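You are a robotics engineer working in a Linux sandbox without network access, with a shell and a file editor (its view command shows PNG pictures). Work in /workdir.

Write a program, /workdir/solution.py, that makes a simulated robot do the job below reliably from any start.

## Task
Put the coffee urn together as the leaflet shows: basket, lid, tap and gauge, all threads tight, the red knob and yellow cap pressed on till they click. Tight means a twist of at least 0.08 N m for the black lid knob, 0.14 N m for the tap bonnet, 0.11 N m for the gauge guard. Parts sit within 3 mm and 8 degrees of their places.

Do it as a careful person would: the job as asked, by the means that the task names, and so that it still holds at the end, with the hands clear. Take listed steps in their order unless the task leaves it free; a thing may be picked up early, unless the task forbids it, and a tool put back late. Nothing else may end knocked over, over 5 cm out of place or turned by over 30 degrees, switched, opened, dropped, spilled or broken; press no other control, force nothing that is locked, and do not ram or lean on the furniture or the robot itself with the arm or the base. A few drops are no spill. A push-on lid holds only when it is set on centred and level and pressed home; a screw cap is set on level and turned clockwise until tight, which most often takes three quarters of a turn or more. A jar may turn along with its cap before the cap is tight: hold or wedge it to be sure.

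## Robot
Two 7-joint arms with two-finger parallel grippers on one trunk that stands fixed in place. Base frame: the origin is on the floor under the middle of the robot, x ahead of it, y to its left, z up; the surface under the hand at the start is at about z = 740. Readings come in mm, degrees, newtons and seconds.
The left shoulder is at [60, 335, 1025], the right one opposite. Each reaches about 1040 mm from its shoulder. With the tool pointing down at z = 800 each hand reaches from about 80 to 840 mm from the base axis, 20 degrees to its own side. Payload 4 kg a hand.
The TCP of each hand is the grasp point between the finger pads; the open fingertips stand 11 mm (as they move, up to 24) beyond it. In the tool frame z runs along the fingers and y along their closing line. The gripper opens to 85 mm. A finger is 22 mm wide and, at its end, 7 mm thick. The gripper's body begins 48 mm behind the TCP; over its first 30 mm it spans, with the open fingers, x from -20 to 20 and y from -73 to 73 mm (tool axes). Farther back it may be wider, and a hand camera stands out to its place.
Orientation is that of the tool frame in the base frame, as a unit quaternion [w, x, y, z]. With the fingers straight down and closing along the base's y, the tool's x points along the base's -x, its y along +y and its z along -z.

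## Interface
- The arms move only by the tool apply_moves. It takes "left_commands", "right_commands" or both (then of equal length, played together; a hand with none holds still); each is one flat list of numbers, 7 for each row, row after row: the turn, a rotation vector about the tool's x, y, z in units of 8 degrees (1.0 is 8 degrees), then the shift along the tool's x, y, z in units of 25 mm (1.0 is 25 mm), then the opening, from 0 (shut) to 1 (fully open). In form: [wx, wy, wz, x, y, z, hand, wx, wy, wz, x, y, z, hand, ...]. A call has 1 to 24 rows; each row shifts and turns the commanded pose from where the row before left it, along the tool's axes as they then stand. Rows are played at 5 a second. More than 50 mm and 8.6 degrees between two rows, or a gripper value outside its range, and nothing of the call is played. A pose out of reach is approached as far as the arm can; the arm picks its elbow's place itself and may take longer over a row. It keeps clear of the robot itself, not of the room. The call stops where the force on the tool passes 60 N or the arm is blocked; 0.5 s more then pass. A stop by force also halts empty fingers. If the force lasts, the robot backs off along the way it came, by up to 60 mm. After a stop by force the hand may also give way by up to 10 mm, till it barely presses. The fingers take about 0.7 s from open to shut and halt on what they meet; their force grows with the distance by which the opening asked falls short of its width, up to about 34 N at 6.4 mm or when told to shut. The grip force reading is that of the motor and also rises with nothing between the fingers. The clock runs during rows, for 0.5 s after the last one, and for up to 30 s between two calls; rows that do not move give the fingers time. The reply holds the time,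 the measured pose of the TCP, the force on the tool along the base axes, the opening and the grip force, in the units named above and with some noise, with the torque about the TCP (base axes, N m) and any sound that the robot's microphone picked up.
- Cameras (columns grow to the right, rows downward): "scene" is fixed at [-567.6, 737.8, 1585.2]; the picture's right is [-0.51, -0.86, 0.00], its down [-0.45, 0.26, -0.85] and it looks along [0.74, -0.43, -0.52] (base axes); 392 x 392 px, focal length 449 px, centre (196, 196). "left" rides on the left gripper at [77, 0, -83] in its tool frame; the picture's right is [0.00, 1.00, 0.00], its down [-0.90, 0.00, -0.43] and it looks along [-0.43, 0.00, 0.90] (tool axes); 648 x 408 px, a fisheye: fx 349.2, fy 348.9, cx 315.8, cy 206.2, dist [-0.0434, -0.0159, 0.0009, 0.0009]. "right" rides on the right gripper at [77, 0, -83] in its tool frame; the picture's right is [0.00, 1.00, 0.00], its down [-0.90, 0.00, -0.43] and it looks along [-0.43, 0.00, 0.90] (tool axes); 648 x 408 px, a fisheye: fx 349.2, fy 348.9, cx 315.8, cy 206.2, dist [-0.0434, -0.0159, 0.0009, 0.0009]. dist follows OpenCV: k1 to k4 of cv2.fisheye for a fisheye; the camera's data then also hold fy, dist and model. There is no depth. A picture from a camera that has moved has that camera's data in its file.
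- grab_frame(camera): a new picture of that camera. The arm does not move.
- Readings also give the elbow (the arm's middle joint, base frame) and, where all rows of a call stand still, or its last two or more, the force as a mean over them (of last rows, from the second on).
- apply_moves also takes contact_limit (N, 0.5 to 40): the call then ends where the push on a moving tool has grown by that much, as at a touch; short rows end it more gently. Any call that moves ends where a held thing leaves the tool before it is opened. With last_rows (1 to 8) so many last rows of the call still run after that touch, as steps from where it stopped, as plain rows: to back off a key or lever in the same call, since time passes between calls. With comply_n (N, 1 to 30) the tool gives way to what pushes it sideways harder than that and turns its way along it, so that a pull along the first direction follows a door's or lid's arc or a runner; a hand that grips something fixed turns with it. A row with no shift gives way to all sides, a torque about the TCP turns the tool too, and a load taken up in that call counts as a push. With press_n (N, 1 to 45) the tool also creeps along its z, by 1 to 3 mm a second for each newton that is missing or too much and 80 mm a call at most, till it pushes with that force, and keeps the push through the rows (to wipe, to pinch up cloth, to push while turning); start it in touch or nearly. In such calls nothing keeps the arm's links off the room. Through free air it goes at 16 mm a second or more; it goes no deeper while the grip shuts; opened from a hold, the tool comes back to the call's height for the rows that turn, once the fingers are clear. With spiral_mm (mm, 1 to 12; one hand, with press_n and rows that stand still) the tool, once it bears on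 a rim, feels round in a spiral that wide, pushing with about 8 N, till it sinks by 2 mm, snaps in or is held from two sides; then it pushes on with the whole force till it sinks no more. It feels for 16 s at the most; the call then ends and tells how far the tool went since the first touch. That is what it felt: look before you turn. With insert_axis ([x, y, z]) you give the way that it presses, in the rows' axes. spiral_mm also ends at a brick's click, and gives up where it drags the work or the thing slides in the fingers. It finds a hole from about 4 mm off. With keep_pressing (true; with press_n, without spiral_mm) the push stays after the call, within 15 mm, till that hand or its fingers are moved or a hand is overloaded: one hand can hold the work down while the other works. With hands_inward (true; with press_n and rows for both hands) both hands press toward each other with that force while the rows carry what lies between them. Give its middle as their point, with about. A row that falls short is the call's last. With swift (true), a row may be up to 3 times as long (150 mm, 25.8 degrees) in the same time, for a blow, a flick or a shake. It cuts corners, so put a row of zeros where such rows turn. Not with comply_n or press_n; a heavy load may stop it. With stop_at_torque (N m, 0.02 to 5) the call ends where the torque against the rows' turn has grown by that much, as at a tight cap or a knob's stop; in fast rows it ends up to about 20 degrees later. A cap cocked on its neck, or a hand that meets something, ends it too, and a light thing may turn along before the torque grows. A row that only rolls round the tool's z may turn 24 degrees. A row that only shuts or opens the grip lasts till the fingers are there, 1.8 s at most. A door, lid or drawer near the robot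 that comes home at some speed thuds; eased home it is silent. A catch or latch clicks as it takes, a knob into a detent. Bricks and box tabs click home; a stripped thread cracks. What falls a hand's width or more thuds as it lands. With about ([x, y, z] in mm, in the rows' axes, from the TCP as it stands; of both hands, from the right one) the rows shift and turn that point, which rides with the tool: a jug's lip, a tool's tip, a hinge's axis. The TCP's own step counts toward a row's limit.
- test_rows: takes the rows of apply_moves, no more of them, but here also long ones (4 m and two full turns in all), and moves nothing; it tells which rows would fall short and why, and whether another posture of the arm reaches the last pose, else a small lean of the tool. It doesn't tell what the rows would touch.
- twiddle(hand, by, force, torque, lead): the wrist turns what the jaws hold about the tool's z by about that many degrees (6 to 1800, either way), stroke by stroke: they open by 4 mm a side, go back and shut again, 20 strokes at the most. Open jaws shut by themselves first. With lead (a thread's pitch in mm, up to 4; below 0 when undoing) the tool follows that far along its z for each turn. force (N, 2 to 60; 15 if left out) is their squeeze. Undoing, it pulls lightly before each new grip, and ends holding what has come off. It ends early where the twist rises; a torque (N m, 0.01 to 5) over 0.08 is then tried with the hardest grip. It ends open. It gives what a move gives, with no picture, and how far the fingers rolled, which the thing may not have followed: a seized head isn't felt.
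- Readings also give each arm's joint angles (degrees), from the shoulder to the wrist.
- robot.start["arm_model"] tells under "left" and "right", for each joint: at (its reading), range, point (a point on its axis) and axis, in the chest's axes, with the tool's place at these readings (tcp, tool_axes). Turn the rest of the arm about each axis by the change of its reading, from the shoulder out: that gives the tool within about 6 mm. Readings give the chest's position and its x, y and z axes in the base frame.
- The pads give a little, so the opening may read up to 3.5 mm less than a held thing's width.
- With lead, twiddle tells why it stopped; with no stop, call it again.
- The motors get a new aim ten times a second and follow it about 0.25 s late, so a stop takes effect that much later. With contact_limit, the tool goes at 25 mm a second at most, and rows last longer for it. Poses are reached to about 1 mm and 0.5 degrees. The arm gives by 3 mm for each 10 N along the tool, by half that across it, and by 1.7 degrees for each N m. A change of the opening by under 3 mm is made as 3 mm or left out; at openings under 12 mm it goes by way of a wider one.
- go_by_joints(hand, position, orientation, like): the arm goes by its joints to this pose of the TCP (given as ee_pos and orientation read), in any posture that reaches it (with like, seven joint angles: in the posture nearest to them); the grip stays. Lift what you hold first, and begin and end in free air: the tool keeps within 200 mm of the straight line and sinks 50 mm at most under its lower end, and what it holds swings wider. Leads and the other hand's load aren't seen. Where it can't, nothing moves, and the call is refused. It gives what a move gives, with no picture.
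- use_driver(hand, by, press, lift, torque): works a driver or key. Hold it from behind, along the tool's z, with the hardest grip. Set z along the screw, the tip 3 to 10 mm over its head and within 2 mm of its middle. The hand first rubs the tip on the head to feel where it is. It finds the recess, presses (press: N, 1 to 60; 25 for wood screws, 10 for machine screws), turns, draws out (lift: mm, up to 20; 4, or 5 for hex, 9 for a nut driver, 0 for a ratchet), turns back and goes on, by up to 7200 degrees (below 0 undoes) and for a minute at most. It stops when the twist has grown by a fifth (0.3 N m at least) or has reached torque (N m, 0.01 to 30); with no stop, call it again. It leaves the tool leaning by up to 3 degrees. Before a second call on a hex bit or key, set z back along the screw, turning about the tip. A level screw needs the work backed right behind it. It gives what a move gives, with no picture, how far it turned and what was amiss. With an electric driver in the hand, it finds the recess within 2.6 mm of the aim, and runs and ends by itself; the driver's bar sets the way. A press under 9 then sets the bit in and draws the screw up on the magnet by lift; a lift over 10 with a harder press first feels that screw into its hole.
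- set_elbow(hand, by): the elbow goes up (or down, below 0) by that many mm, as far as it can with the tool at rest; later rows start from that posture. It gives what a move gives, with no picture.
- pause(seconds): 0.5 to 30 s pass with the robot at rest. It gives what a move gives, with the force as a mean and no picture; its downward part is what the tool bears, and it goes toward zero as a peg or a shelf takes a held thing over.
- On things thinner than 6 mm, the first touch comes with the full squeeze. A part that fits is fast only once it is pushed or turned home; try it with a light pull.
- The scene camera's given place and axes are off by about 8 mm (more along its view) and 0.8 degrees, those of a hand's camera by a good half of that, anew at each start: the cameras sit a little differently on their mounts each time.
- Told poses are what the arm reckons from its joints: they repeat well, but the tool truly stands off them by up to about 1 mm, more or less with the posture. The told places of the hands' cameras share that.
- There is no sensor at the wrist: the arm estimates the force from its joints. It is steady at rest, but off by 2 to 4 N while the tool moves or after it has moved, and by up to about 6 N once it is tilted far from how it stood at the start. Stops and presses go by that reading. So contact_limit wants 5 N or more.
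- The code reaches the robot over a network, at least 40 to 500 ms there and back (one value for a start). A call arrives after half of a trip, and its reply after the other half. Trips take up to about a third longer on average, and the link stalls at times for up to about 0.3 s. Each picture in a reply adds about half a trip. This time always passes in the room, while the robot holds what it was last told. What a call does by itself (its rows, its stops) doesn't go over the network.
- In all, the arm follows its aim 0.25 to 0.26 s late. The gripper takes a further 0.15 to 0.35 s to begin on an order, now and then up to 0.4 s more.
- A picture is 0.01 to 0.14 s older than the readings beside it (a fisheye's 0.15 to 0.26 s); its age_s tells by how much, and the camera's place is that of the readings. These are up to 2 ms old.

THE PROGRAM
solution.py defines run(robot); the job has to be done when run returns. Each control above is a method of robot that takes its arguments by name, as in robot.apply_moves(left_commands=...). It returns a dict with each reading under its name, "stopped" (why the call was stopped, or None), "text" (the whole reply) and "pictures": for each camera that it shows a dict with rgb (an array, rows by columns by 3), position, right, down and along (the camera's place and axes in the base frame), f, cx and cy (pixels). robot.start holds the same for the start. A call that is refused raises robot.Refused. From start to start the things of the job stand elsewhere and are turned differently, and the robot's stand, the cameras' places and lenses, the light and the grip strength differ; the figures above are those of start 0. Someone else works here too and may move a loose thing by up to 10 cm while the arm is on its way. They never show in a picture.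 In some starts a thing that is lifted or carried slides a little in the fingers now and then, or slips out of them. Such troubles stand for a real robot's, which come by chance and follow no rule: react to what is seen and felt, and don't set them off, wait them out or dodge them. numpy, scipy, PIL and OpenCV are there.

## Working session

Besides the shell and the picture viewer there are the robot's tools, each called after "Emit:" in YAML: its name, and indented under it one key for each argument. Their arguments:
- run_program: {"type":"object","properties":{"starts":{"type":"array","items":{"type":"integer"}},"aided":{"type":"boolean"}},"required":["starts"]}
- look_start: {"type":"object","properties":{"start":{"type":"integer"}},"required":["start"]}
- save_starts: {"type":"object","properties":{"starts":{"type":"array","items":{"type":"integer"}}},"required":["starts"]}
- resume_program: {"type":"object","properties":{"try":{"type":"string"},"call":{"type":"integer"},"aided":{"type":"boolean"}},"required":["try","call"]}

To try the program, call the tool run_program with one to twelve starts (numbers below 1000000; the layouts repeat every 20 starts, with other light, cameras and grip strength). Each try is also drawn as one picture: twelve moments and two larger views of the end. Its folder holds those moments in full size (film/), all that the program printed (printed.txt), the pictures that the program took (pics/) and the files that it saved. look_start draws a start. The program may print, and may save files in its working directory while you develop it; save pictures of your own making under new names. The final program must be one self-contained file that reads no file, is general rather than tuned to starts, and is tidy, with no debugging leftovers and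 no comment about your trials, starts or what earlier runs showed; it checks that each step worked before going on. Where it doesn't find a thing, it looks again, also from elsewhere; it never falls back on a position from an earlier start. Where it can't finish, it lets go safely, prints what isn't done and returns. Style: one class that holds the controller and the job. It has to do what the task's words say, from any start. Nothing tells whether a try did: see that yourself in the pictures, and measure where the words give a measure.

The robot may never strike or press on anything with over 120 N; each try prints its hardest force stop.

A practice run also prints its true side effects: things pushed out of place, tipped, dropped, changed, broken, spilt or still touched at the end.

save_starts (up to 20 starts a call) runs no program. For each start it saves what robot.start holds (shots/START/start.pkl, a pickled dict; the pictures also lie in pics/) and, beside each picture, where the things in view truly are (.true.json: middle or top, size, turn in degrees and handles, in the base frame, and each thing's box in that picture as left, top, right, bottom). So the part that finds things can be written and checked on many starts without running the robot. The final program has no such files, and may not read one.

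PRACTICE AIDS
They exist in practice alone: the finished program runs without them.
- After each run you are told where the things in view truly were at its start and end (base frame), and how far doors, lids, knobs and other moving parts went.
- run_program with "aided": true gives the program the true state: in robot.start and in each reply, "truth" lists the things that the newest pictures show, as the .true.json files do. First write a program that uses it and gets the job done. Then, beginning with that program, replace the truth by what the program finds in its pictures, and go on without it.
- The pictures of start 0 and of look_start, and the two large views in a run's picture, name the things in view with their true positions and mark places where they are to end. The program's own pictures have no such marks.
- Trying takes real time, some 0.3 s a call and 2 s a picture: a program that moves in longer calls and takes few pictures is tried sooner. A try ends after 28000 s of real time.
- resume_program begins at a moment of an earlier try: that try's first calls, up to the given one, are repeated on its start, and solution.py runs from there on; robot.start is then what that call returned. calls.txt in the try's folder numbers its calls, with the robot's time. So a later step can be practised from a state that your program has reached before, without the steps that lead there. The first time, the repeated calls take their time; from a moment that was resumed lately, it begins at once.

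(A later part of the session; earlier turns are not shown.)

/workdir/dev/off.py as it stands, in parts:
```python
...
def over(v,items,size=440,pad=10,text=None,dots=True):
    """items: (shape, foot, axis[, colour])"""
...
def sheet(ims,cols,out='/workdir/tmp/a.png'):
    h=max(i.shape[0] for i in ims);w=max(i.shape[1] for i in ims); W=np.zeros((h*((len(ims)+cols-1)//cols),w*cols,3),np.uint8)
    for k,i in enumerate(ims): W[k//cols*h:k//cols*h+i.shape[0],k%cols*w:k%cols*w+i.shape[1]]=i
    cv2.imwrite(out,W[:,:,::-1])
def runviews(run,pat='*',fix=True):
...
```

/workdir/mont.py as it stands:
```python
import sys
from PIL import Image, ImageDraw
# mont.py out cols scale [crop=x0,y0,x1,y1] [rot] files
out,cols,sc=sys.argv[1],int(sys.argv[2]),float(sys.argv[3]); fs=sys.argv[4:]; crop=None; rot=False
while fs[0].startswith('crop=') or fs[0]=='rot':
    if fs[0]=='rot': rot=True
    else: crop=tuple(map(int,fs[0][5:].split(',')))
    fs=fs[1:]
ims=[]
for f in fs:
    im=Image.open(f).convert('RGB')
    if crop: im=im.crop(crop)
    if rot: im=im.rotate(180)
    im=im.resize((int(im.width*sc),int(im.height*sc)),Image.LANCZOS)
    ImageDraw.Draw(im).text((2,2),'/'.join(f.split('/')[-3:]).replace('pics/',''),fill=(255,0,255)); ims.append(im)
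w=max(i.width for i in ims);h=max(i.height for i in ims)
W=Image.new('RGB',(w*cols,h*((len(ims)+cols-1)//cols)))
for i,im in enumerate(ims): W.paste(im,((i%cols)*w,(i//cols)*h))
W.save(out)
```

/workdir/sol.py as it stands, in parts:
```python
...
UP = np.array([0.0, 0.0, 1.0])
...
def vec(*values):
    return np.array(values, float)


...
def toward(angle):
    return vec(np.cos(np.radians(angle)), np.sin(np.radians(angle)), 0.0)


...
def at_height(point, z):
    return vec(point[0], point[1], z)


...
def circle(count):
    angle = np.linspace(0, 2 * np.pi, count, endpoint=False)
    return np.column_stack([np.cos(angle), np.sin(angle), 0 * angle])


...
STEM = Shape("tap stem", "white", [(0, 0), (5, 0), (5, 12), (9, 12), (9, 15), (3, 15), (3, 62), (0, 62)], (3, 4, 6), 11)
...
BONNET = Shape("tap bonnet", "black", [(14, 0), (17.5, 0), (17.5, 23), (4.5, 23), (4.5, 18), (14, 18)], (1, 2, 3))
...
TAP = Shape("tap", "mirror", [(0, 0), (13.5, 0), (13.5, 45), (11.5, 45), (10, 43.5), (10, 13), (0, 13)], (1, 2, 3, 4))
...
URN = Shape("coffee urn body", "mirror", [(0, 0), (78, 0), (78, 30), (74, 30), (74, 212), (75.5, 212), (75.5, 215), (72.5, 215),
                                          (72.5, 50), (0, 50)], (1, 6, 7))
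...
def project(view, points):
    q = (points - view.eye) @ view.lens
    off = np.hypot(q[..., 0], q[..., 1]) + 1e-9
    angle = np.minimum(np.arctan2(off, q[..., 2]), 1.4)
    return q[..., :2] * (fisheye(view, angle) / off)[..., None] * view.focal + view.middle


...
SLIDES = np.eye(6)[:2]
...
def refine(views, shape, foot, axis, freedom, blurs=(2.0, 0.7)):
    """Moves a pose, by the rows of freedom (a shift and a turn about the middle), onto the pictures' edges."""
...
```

```bash
cd /workdir && ls runs/025_start29/*.png | xargs -n1 basename | tr '\n' ' '; echo; cat runs/025_start29/calls.txt | awk '{print $2}' | sort | uniq -c; head -5 runs/025_start29/calls.txt | cut -c1-200; grep -E '^==|aim|true guide|grip' runs/025_start29/printed.txt | cut -c1-200 | head -80
```

```text
001_over_left.png 002_over_left.png 003_over_left.png 004_over_left.png 005_cal_left.png 006_cal_left.png 007_cal_left.png 008_cal_left.png 009_cal_left.png 010_cal_left.png 011_cal_left.png 012_cal_left.png 013_over_right.png 014_over_right.png 015_over_right.png 016_over_right.png 017_cal_right.png 018_cal_right.png 019_cal_right.png 020_cal_right.png 021_cal_right.png 022_cal_right.png 023_cal_right.png 024_cal_right.png 025_urn.png 026_urn.png 027_urn.png 028_urn.png 029_urn.png 030_urn.png 031_urn.png 032_urn.png 033_urn.png 034_urn.png 035_find_pump_tube.png 036_hover_pump_tube.png 037_aim_pump_tube.png 038_seat_pump_tube.png 039_find_wide_basket_spring.png 040_hover_wide_basket_spring.png 041_aim_wide_basket_spring.png 042_seat_wide_basket_spring.png 043_find_coffee_basket.png 044_hover_coffee_basket.png 045_aim_coffee_basket.png 046_seat_coffee_basket.png 047_find_mesh_filter.png 048_hover_mesh_filter.png 049_aim_mesh_filter.png 050_seat_mesh_filter.png 051_find_water_spreader.png 052_hover_water_spreader.png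 053_aim_water_spreader.png 054_seat_water_spreader.png 055_find_urn_lid.png 056_hover_urn_lid.png 057_aim_urn_lid.png 058_aim_urn_lid.png 059_seat_urn_lid.png 060_find_black_lid_knob.png 061_hover_black_lid_knob.png 062_aim_black_lid_knob.png 063_seat_black_lid_knob.png 064_find_seat_cup.png 065_hover_seat_cup.png 066_aim_seat_cup.png 067_seat_seat_cup.png 068_find_tap_stem.png 069_hover_tap_stem.png 070_aim_tap_stem.png 071_seat_tap_stem.png 072_find_narrow_tap_spring.png 073_hover_narrow_tap_spring.png 074_aim_narrow_tap_spring.png 075_seat_narrow_tap_spring.png 076_find_tap_bonnet.png 077_hover_tap_bonnet.png 078_aim_tap_bonnet.png 079_aim_tap_bonnet.png 080_aim_tap_bonnet.png 081_seat_tap_bonnet.png 082_find_red_tap_knob.png 083_hover_red_tap_knob.png 084_aim_red_tap_knob.png 085_aim_red_tap_knob.png 086_aim_red_tap_knob.png 087_aim_red_tap_knob.png 088_aim_red_tap_knob.png 089_aim_red_tap_knob.png 090_aim_red_tap_knob.png 091_aim_red_tap_knob.png 092_aim_red_tap_knob.png 093_aim_red_tap_knob.png 094_aim_red_tap_knob.png 095_aim_red_tap_knob.png 096_aim_red_tap_knob.png 097_aim_red_tap_knob.png film.png 
      1 10.8
      1 1001.2
      1 1002.6
      1 1002.8
      1 1004.5
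      1 1004.8
      1 1006.5
      1 1007.8
      1 1008.1
      1 1009.8
      1 1010.0
      1 1011.7
      1 1013.1
      1 1013.4
      1 1015.1
      1 1015.4
      1 1017.1
      1 11.1
      1 118.7
      1 119.8
      1 120.1
      1 121.8
      1 122.0
      1 124.6
      1 124.8
      1 128.3
      1 129.5
      1 13.5
      1 132.8
      1 134.0
      1 135.4
      1 138.0
      1 14.6
      1 14.9
      1 140.3
      1 142.1
      1 147.7
      1 149.9
      1 153.7
      1 156.7
      1 157.8
      1 160.4
      1 161.6
      1 161.9
      1 164.4
      1 164.7
      1 167.6
      1 167.9
      1 169.5
      1 169.8
      1 17.2
      1 17.5
      1 172.3
      1 172.6
      1 176.2
      1 177.3
      1 180.5
      1 181.7
      1 183.1
      1 185.7
      1 188.1
      1 189.8
      1 195.4
      1 197.6
      1 2.1
      1 20.0
      1 20.3
      1 201.4
      1 204.4
      1 206.9
      1 207.2
      1 209.8
      1 210.1
      1 213.6
      1 216.5
      1 217.7
      1 218.0
      1 220.3
      1 220.6
      1 221.7
      1 224.1
      1 226.1
      1 227.6
      1 231.2
      1 231.5
      1 232.9
      1 234.3
      1 239.9
      1 24.1
      1 24.3
      1 245.4
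      1 248.6
      1 248.9
      1 252.6
      1 253.8
      1 256.6
      1 256.8
      1 261.1
      1 261.4
      1 262.6
      1 264.9
      1 267.1
      1 268.7
      1 27.4
      1 27.7
      1 272.5
      1 272.8
      1 274.0
      1 275.4
      1 279.8
      1 283.0
      1 283.2
      1 286.8
      1 288.0
      1 290.8
      1 291.9
      1 292.2
      1 295.3
      1 296.4
      1 296.7
      1 297.9
      1 30.9
      1 300.3
      1 302.0
      1 303.6
      1 307.2
      1 307.5
      1 309.2
      1 31.1
      1 310.6
      1 315.6
      1 318.8
      1 319.1
      1 323.0
      1 323.2
      1 325.9
      1 326.2
      1 327.4
      1 329.7
      1 33.5
      1 33.8
      1 331.5
      1 333.1
      1 337.2
      1 337.6
      1 339.0
      1 340.4
      1 344.2
      1 348.0
      1 348.3
      1 352.1
      1 353.3
      1 356.1
      1 357.3
      1 357.6
      1 360.6
      1 360.9
      1 362.1
      1 364.4
      1 366.4
      1 368.0
      1 37.0
      1 37.2
      1 372.1
      1 372.4
      1 374.1
      1 375.4
      1 377.6
      1 381.2
      1 381.5
      1 384.9
      1 386.0
      1 388.6
      1 388.9
      1 391.3
      1 391.6
      1 392.8
      1 395.2
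      1 396.9
      1 398.3
      1 40.4
      1 40.6
      1 402.5
      1 403.7
      1 403.9
      1 405.7
      1 407.0
      1 409.0
      1 410.2
      1 411.9
      1 413.1
      1 414.9
      1 416.1
      1 417.8
      1 419.0
      1 420.8
      1 422.0
      1 423.7
      1 424.9
      1 426.7
      1 427.9
      1 429.7
      1 43.8
      1 430.9
      1 432.7
      1 433.9
      1 435.7
      1 436.9
      1 438.6
      1 439.8
      1 44.0
      1 441.6
      1 443.0
      1 445.2
      1 446.4
      1 446.6
      1 448.2
      1 449.6
      1 451.6
      1 455.0
      1 455.3
      1 459.1
      1 46.2
      1 46.4
      1 462.2
      1 463.5
      1 463.7
      1 467.2
      1 467.5
      1 468.7
      1 471.0
      1 473.0
      1 474.6
      1 480.1
      1 481.3
      1 481.6
      1 482.8
      1 484.2
      1 486.4
      1 488.2
      1 492.0
      1 493.8
      1 499.8
      1 501.8
      1 504.0
      1 509.5
      1 51.9
      1 511.3
      1 513.1
      1 518.7
      1 520.4
      1 524.0
      1 525.8
      1 531.4
      1 533.0
      1 535.3
      1 541.0
      1 542.8
      1 544.6
      1 550.2
      1 551.8
      1 554.0
      1 559.8
      1 56.1
      1 56.4
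      1 561.5
      1 563.4
      1 568.9
      1 570.5
      1 572.7
      1 578.3
      1 58.7
      1 580.0
      1 581.8
      1 585.6
      1 587.4
      1 59.0
      1 590.7
      1 592.7
      1 594.2
      1 597.5
      1 597.8
      1 6.9
      1 602.2
      1 602.5
      1 606.6
      1 606.9
      1 608.1
      1 61.3
      1 61.6
      1 610.5
      1 612.3
      1 613.9
      1 617.3
      1 617.6
      1 618.9
      1 620.3
      1 622.5
      1 625.5
      1 625.8
      1 629.0
      1 630.2
      1 630.4
      1 632.7
      1 633.0
      1 634.2
      1 636.6
      1 638.5
      1 639.9
      1 64.0
      1 643.8
      1 644.0
      1 645.3
      1 646.7
      1 649.7
      1 65.2
      1 65.4
      1 652.8
      1 653.1
      1 657.3
      1 658.5
      1 658.7
      1 663.3
      1 663.6
      1 664.8
      1 667.1
      1 669.1
      1 670.5
      1 675.6
      1 676.8
      1 677.1
      1 678.4
      1 679.8
      1 683.6
      1 687.0
      1 687.3
      1 69.1
      1 690.3
      1 691.5
      1 691.7
      1 695.6
      1 695.9
      1 697.1
      1 699.5
      1 70.2
      1 70.5
      1 701.4
      1 703.0
      1 706.4
      1 706.6
      1 707.9
      1 709.3
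      1 711.5
      1 712.7
      1 714.5
      1 715.6
      1 717.5
      1 718.7
      1 720.5
      1 721.7
      1 723.3
      1 724.5
      1 726.2
      1 727.4
      1 729.8
      1 73.7
      1 731.0
      1 732.6
      1 733.9
      1 735.6
      1 736.8
      1 738.5
      1 739.7
      1 74.8
      1 741.5
      1 742.6
      1 744.3
      1 745.7
      1 747.7
      1 748.0
      1 749.2
      1 75.1
      1 750.6
      1 753.1
      1 754.3
      1 756.0
      1 757.2
      1 758.9
      1 760.1
      1 761.8
      1 762.9
      1 764.7
      1 765.9
      1 767.6
      1 768.8
      1 770.6
      1 771.8
      1 773.5
      1 774.6
      1 776.5
      1 777.6
      1 779.4
      1 78.3
      1 78.6
      1 780.5
      1 782.3
      1 783.5
      1 785.1
      1 786.5
      1 788.3
      1 789.5
      1 789.8
      1 791.2
      1 792.6
      1 795.1
      1 796.2
      1 798.3
      1 799.5
      1 80.9
      1 801.3
      1 802.5
      1 804.2
      1 805.4
      1 807.1
      1 808.3
      1 81.2
      1 810.0
      1 811.1
      1 813.6
      1 815.4
      1 817.6
      1 819.8
      1 822.9
      1 824.8
      1 828.2
      1 830.0
      1 833.6
      1 835.8
      1 838.9
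      1 84.3
      1 84.6
      1 840.9
      1 844.0
      1 846.2
      1 849.6
      1 851.6
      1 856.1
      1 858.3
      1 861.7
      1 863.5
      1 866.6
      1 869.0
      1 87.8
      1 872.3
      1 874.3
      1 878.2
      1 88.0
      1 880.4
      1 883.8
      1 885.6
      1 888.7
      1 890.4
      1 893.8
      1 895.8
      1 900.9
      1 903.1
      1 906.5
      1 908.3
      1 91.2
      1 91.4
      1 911.4
      1 913.6
      1 917.0
      1 918.7
      1 921.8
      1 924.0
      1 927.4
      1 929.2
      1 93.7
      1 932.4
      1 934.1
      1 937.5
      1 939.3
      1 94.0
      1 942.9
      1 945.1
      1 948.5
      1 950.5
      1 952.4
      1 954.6
      1 956.1
      1 958.2
      1 959.4
      1 962.8
      1 963.1
      1 966.3
      1 967.4
      1 967.7
      1 970.4
      1 970.7
      1 971.8
      1 974.2
      1 976.0
      1 977.6
      1 981.3
      1 981.6
      1 983.3
      1 983.6
      1 985.3
      1 986.6
      1 986.9
      1 988.6
      1 988.9
      1 990.6
      1 992.0
      1 992.2
      1 993.9
      1 994.2
      1 995.9
      1 997.2
      1 997.5
      1 999.2
      1 999.5
1 2.1 s go_by_joints
2 6.9 s go_by_joints
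3 10.8 s apply_moves
4 11.1 s grab_frame
5 13.5 s apply_moves
== pump tube t=214 call 103
   grip pump tube [0.48 0.88] [0.55 0.88] [-0.57  0.   -1.32] [1.03 0.   0.02]
   aim pump tube [495.59 -35.67 740.  ] [('coffee urn body', 0.75, array([496.08, -33.94, 740.  ]))]
   true guide [527.0, -52.0, 847.0] tilt 0 z[740.0, 955.0]
== wide basket spring t=254 call 122
   grip wide basket spring [0.3  0.55] [0.42 0.97] [-32.39   0.    36.17] [26.64 -0.    6.69]
   aim wide basket spring [496.08 -33.94 740.  ] [('coffee urn body', 0.7, array([495.86, -35.78, 740.  ])), ('pump tube', 0.56, array([496.41, -33.32, 786.  ]))]
   true guide [496.0, -34.0, 868.0] tilt 0 z[786.0, 951.0]
== coffee basket t=288 call 139
   grip coffee basket [0.56 0.62] [0.58 0.65] [2.51 0.   0.58] [-2.25 -0.    0.06]
   aim coffee basket [496.08 -33.94 740.  ] [('coffee urn body', 0.32, array([495.32, -34.93, 740.  ])), ('pump tube', 0.54, array([495.43, -33.28, 786.  ]))]
   true guide [496.0, -34.0, 868.0] tilt 0 z[786.0, 951.0]
== mesh filter t=319 call 156
   grip mesh filter [0.67 0.74] [0.68 0.74] [-0.31 -0.   -0.22] [ 0.46 -0.    0.  ]
   aim mesh filter [496.08 -33.94 740.  ] [('coffee urn body', 0.4, array([495.72, -35.06, 740.  ])), ('coffee basket', 0.78, array([496.06, -33.95, 887.  ]))]
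   true guide [496.0, -34.0, 911.0] tilt 0 z[887.0, 935.0]
== water spreader t=353 call 173
   grip water spreader [0.66 0.7 ] [0.72 0.7 ] [-0.15  0.    0.74] [0.87 0.   0.01]
   aim water spreader [496.08 -33.94 740.  ] [('coffee urn body', 0.33, array([492.85, -36.28, 740.  ])), ('pump tube', 0.3, array([496.12, -34.74, 786.  ]))]
   true guide [496.0, -34.0, 868.0] tilt 0 z[786.0, 951.0]
== urn lid t=386 call 191
   grip urn lid [0.65 0.73] [0.66 0.73] [ 0.    0.   -0.07] [ 0.49 -0.    0.  ]
   aim urn lid [496.08 -33.94 740.  ] [('coffee urn body', 0.4, array([499.18, -37.97, 740.  ]))]
   true guide [527.0, -52.0, 847.0] tilt 0 z[740.0, 955.0]
   grip urn lid [0.1  0.73] [0.49 0.75] [ 3.39 -0.    0.24] [-9.6  -0.    0.85]
   aim urn lid [499.18 -37.97 740.  ] [('coffee urn body', 0.36, array([494.93, -34.11, 740.  ]))]
   true guide [527.0, -52.0, 847.0] tilt 0 z[740.0, 955.0]
== black lid knob t=459 call 237
   grip black lid knob [0.44 0.69] [0.54 0.75] [-11.86   0.     3.16] [27.01  0.    6.89]
   aim black lid knob [494.93 -34.11 740.  ] [('coffee urn body', 0.31, array([493.38, -40.64, 740.  ])), ('urn lid', 0.43, array([495.12, -34.61, 946.  ]))]
   true guide [496.0, -35.0, 967.0] tilt 0 z[946.0, 989.0]
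== seat cup t=598 call 290
   grip seat cup [0.38 0.73] [0.46 0.8 ] [-14.98   0.    24.23] [-4.09 -0.    0.15]
   aim seat cup [611.81 -97.57 799.  ] [('tap', 0.77, array([ 614.24, -100.51,  799.  ]))]
   true guide -
== tap stem t=626 call 305
   grip tap stem [0.39 0.6 ] [0.44 0.62] [-0.26 -0.    1.31] [ 0.39 -0.   -0.  ]
   aim tap stem [ 614.24 -100.51  799.  ] [('tap', 0.84, array([ 614.18, -100.44,  799.  ]))]
   true guide -
== narrow tap spring t=653 call 321
   grip narrow tap spring [0.21 0.52] [0.25 1.  ] [-48.66   0.    67.07] [-2.34 -0.    0.03]
   aim narrow tap spring [ 614.18 -100.44  799.  ] [('tap', 0.72, array([ 614.24, -100.31,  799.  ])), ('tap stem', 0.48, array([ 614.55, -100.57,  818.  ]))]
   true guide [614.0, -100.0, 849.0] tilt 0 z[818.0, 880.0]
== tap bonnet t=687 call 338
   grip tap bonnet [0.64 0.73] [0.69 0.74] [-0.1  -0.    0.88] [-1.97  0.    0.04]
   aim tap bonnet [ 614.24 -100.31  799.  ] [('tap', 0.68, array([ 614.14, -100.09,  799.  ])), ('tap stem', 0.42, array([605.29, -96.22, 818.  ]))]
   true guide [614.0, -100.0, 849.0] tilt 0 z[818.0, 880.0]
   grip tap bonnet [0.63 0.73] [0.73 0.73] [0.16 0.   0.88] [-3.66 -0.    0.13]
   aim tap bonnet [ 614.14 -100.09  799.  ] [('tap', 0.74, array([ 614.17, -100.42,  799.  ])), ('tap stem', 0.45, array([605.96, -95.47, 818.  ]))]
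   true guide [615.0, -100.0, 849.0] tilt 0 z[818.0, 880.0]
   grip tap bonnet [0.6  0.73] [0.72 0.73] [ 0.21 -0.    0.9 ] [-4.3   0.    0.18]
   aim tap bonnet [ 614.17 -100.42  799.  ] [('tap', 0.7, array([ 613.86, -100.39,  799.  ])), ('tap stem', 0.34, array([611.58, -97.98, 818.  ]))]
   true guide [614.0, -100.0, 849.0] tilt 0 z[818.0, 880.0]
== red tap knob t=963 call 479
   grip red tap knob [0.45 0.63] [0.47 0.63] [ 0.6  -0.    0.23] [-1.26 -0.    0.01]
   aim red tap knob [ 613.86 -100.39  799.  ] [('tap', 0.2, array([ 604.61, -102.03,  799.  ])), ('tap stem', 0.08, array([ 614.42, -100.75,  818.  ]))]
   grip red tap knob [0.45 0.63] [0.46 0.65] [ 0.24 -0.    0.82] [-1.3  -0.    0.02]
   aim red tap knob [ 613.86 -100.39  799.  ] [('tap', 0.25, array([616.88, -96.18, 799.  ])), ('tap stem', 0.09, array([ 614.56, -101.17,  818.  ]))]
   grip red tap knob [0.45 0.63] [0.47 0.63] [ 0.57 -0.    0.24] [-1.16  0.    0.01]
   aim red tap knob [ 613.86 -100.39  799.  ] [('tap', 0.19, array([616.39, -95.89, 799.  ])), ('tap stem', 0.13, array([ 614.28, -101.05,  818.  ]))]
   grip red tap knob [0.45 0.63] [0.46 0.65] [ 0.4  -0.    0.58] [-1.3  -0.    0.01]
   aim red tap knob [ 613.86 -100.39  799.  ] [('tap', 0.23, array([ 604.61, -102.21,  799.  ])), ('tap stem', 0.08, array([ 614.81, -101.05,  818.  ]))]
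   grip red tap knob [0.45 0.63] [0.47 0.64] [ 0.42 -0.    0.38] [-1.13 -0.    0.01]
   aim red tap knob [ 613.86 -100.39  799.  ] [('tap', 0.2, array([616.53, -96.04, 799.  ])), ('tap stem', 0.09, array([ 614.32, -101.02,  818.  ]))]
   grip red tap knob [0.45 0.63] [0.47 0.64] [ 0.31 -0.    0.65] [-1.23  0.    0.01]
   aim red tap knob [ 613.86 -100.39  799.  ] [('tap', 0.21, array([616.93, -95.93, 799.  ])), ('tap stem', 0.07, array([ 614.77, -101.03,  818.  ]))]
   grip red tap knob [0.44 0.63] [0.46 0.65] [0.5  0.   0.42] [-1.43 -0.    0.02]
   aim red tap knob [ 613.86 -100.39  799.  ] [('tap', 0.21, array([616.99, -97.21, 799.  ])), ('tap stem', 0.08, array([ 614.4, -101. ,  818. ]))]
   grip red tap knob [0.45 0.63] [0.46 0.65] [0.42 0.   0.55] [-1.29  0.    0.01]
   aim red tap knob [ 613.86 -100.39  799.  ] [('tap', 0.23, array([ 603.68, -101.7 ,  799.  ])), ('tap stem', 0.1, array([ 614.69, -100.99,  818.  ]))]
   grip red tap knob [0.45 0.63] [0.47 0.63] [0.62 0.   0.24] [-1.26 -0.    0.01]
   aim red tap knob [ 613.86 -100.39  799.  ] [('tap', 0.2, array([ 603.47, -101.98,  799.  ])), ('tap stem', 0.12, array([ 614.35, -100.98,  818.  ]))]
   grip red tap knob [0.45 0.63] [0.46 0.65] [ 0.34 -0.    0.68] [-1.33  0.    0.02]
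   aim red tap knob [ 613.86 -100.39  799.  ] [('tap', 0.22, array([609.32, -91.45, 799.  ])), ('tap stem', 0.1, array([ 614.37, -101.17,  818.  ]))]
   grip red tap knob [0.45 0.63] [0.47 0.63] [0.63 0.   0.24] [-1.29 -0.    0.01]
   aim red tap knob [ 613.86 -100.39  799.  ] [('tap', 0.2, array([615.99, -95.38, 799.  ])), ('tap stem', 0.09, array([ 614.27, -101.08,  818.  ]))]
   grip red tap knob [0.45 0.63] [0.47 0.65] [0.4 0.  0.6] [-1.3  -0.    0.02]
   aim red tap knob [ 613.86 -100.39  799.  ] [('tap', 0.23, array([609.72, -91.76, 799.  ])), ('tap stem', 0.08, array([ 614.65, -101.06,  818.  ]))]
   grip red tap knob [0.46 0.63] [0.48 0.64] [0.53 0.   0.33] [-1.19 -0.    0.01]
   aim red tap knob [ 613.86 -100.39  799.  ] [('tap', 0.19, array([616.69, -95.34, 799.  ])), ('tap stem', 0.12, array([ 614.51, -100.92,  818.  ]))]
```

```bash
cd /workdir && python3 mont.py tmp/a.png 2 1.0 rot runs/025_start29/01[3-6]_over_right.png && python3 mont.py tmp/b.png 3 0.8 rot runs/025_start29/02[5-9]_urn.png runs/025_start29/030_urn.png
```

```text
(no output)
```

View /workdir/tmp/a.png

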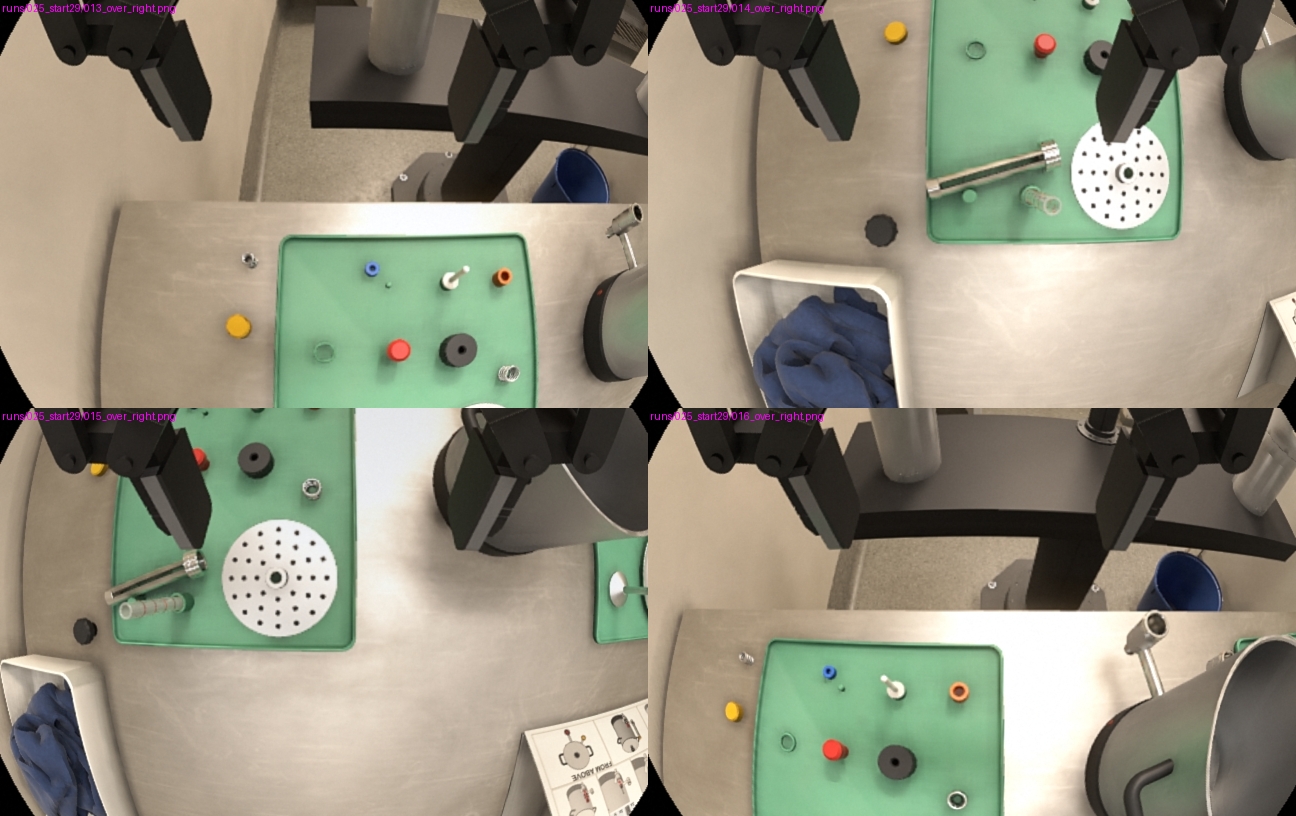

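View /workdir/tmp/b.png

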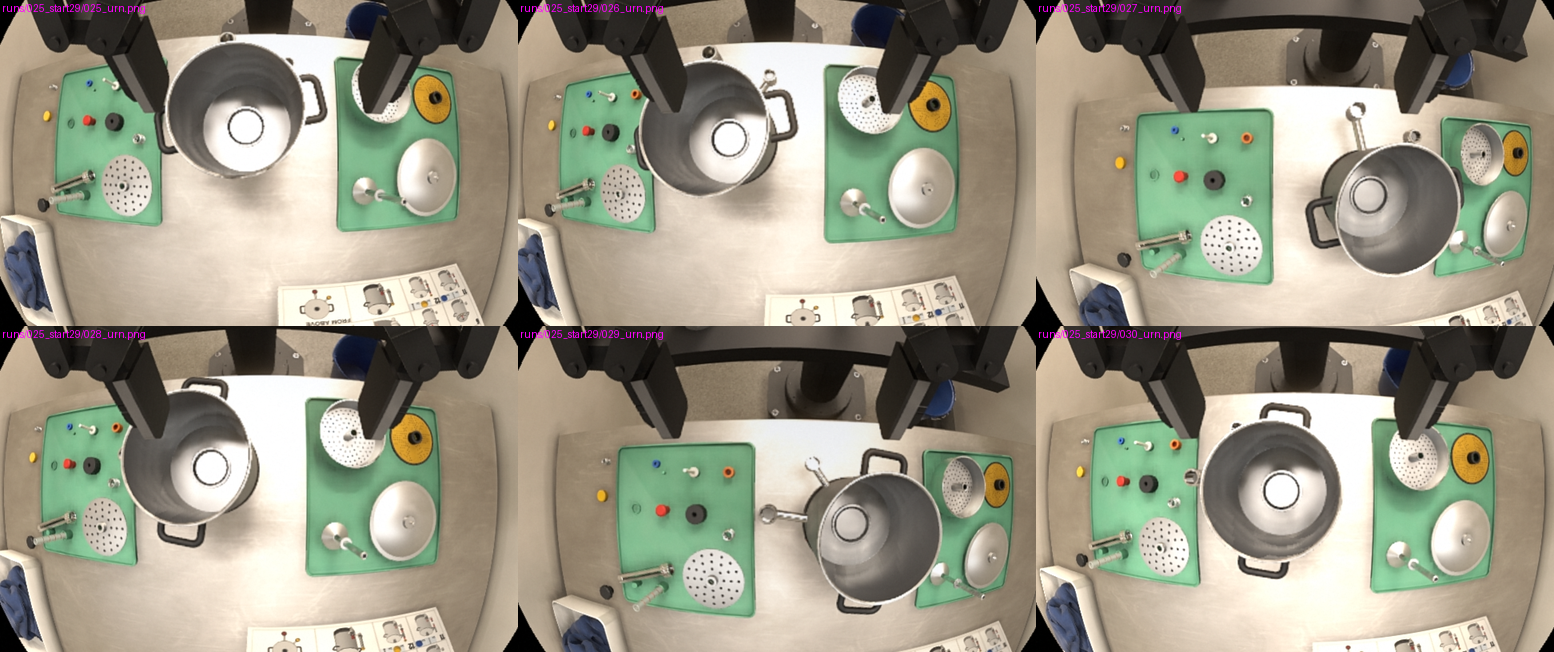

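```bash
cd /workdir/dev && cat > t7.py <<'E'
from off import *
V=runviews('025','*_urn')
ims=[]
for v in [V[i] for i in (0,2,4,5,8,9)]:
    t=[t for t in v.meta['truth'] if t['name']=='coffee urn body'][0]; a=vec(*t['centre'])-35*toward(t['yaw']-90); side=t['yaw']-90
    foot,_=refine([v],URN,at_height(a,740),UP,SLIDES,(3,1.5,.7)); print(a,foot,side)
    s=1.8
    A,B=np.meshgrid(np.arange(-125,125,1/s),np.arange(-60,150,1/s))
    P=at_height(foot,918)+A[...,None]*toward(side+90)+B[...,None]*toward(side)
    im=cv2.remap(v.rgb,project(v,P).astype(np.float32),None,cv2.INTER_LINEAR)
    for x in (-100,100):
        for y in (-25,0,25): cv2.circle(im,(int((x+125)*s),int((y+60)*s)),1,(255,0,0),-1)
    ims.append(im)
sheet(ims,3)
E
python3 t7.py
```

```text
[509.1  -33.13 847.  ] [508.98 -34.36 740.  ] -167.0
[509.1  -33.13 847.  ] [508.35 -34.31 740.  ] -167.0
[499.87 -33.34 847.  ] [498.73 -34.33 740.  ] -98.0
[499.87 -33.34 847.  ] [499.62 -33.83 740.  ] -98.0
[496.39 -35.03 847.  ] [495.7  -35.64 740.  ] -29.0
[496.39 -35.03 847.  ] [495.46 -35.83 740.  ] -29.0
```

View /workdir/tmp/a.png

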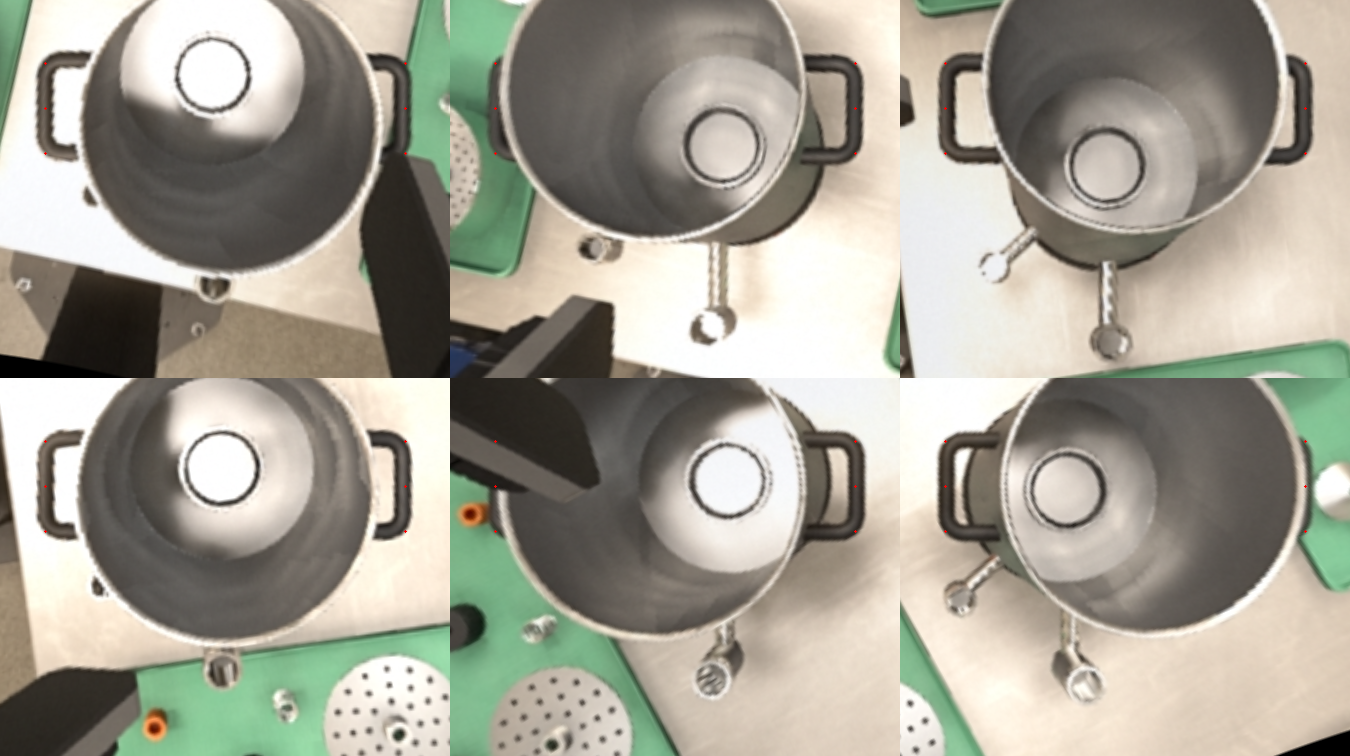

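```bash
cd /workdir && grep -E 'turn|tight' runs/025_start29/printed.txt | sed -E 's/lean \[[^]]*\]//' | cut -c1-190; ls runs/025_start29 | grep -v -E '^[0-9]{3}_|ck_'; ls runs/025_start29/pics | wc -l
```

```text
   turn 220 t=501.8 r [ 496.   -36.9 1013.4] hd -75.5  F [ 0.2 -6.2 17.5] Tz 0.09 w 33.5 35.7  
   turn 320 t=518.7 r [ 499.   -31.5 1003. ] hd 43.9  F [ 2.  -1.   1.9] Tz 0.05 w 33.5 35.6 stopped in row 14 (right hand): the torque grew by the amount asked; the commanded pose is now th
   turn 540 t=533.0 r [ 495.7  -35.5 1013.9] hd -75.5  F [-0.9 -1.2 20.1] Tz -0.03 w 33.2 36.1  
   turn 761 t=551.8 r [ 496.3  -36.1 1002.5] hd -75.8  F [-3.  -3.7 16.5] Tz 0.03 w 33.5 35.5  
   turn 981 t=570.5 r [ 496.4  -36.9 1002.8] hd -75.6  F [-0.8 -6.  18.4] Tz 0.05 w 33.5 35.4  
   turn 1069 t=585.6 r [ 498.7  -30.  1000.8] hd 56.8  F [ 2.9 -0.2  2.3] Tz -0.02 w 33.5 36.4 stopped in row 12 (right hand): the torque grew by the amount asked; the commanded pose is now 
   turn 1084 t=594.2 r [ 496.   -34.5 1011.4] hd 129.3  F [ 0.9 -2.5  1.7] Tz -0.1 w 33.5 35.1 stopped in row 4 (right hand): the torque grew by the amount asked; the commanded pose is now t
   tight (1084.6006433601253, True)
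   turn 88 t=822.9 r [ 614.4 -101.5  870.5] hd -72.9  F [ 1.7 -3.4  3.5] Tz 0.06 w 36.0 36.2  
   turn 176 t=833.6 r [ 614.2 -101.1  870. ] hd -72.2  F [ 0.  -5.3  6.2] Tz 0.05 w 36.0 35.8  
   turn 264 t=844.0 r [ 614.1 -100.8  869.1] hd -72.8  F [ 2.6 -1.5  5.8] Tz 0.04 w 35.5 35.6  
   turn 352 t=856.1 r [ 614.1 -100.3  867.1] hd -72.4  F [ 2.6 -4.6  6. ] Tz 0.03 w 35.5 35.3  
   turn 440 t=866.6 r [ 613.9 -100.1  866.2] hd -72.6  F [ 2.  -3.4  4.2] Tz 0.05 w 35.2 35.5  
   turn 528 t=878.2 r [ 614.  -100.4  867.2] hd -72.3  F [ 0.5 -4.5  6.6] Tz 0.06 w 35.2 35.8  
   turn 616 t=888.7 r [ 614.1 -100.1  866.7] hd -72.5  F [ 1.9 -4.7  4.5] Tz 0.02 w 34.8 36.2  
   turn 704 t=900.9 r [ 614.  -100.2  868.5] hd -72.5  F [-0.1  0.2  6.6] Tz 0.01 w 34.8 35.8  
   turn 791 t=911.4 r [ 614.3 -100.1  865.8] hd -72.3  F [ 1.8 -2.   7.6] Tz 0.13 w 35.2 36.0  
   turn 880 t=921.8 r [ 614.2 -100.2  864.8] hd -72.8  F [-0.5 -1.1  5.9] Tz -0.12 w 35.5 35.9  
   turn 968 t=932.4 r [ 614.4 -100.4  864.7] hd -72.5  F [-1.2 -4.9  5.8] Tz 0.08 w 35.5 36.3  
   turn 1056 t=942.9 r [614.1 -99.8 866.4] hd -72.5  F [-0.2 -0.8  6.8] Tz 0.1 w 35.5 36.3  
   turn 1078 t=952.4 r [ 613.1 -100.6  863.4] hd -6.3  F [-0.4  0.   1.8] Tz -0.18 w 36.0 35.2 stopped in row 4 (right hand): the torque grew by the amount asked; the commanded pose is now t
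   turn 1084 t=959.4 r [ 614.9 -100.5  866.1] hd 8.9  F [ 2.9 -1.1  2.4] Tz -0.2 w 34.8 36.6 stopped in row 3 (right hand): the torque grew by the amount asked; the commanded pose is now the
   tight (np.float64(1084.6153103145264), True)
calls.txt
film
film.png
pics
printed.txt
solution.py
200
```

```bash
cd /workdir/dev && cat > t8.py <<'E'
from off import *
ims=[]
T=vec(614.2,-100.4,0)
for n,items in [('067',[(TAP,799)]),('071',[(STEM,818)]),('075',[(STEM,818)]),('078',[(STEM,818)]),('081',[(BONNET,835.5)]),('084',[(BONNET,835.5)])]:
    v=runviews('025',n+'*')[0]
    ims.append(over(v,[(s,at_height(T,z),UP) for s,z in items],size=400,pad=25,text=n,dots=n in('081',)))
sheet(ims,3)
E
python3 t8.py
```

```text
(no output)
```

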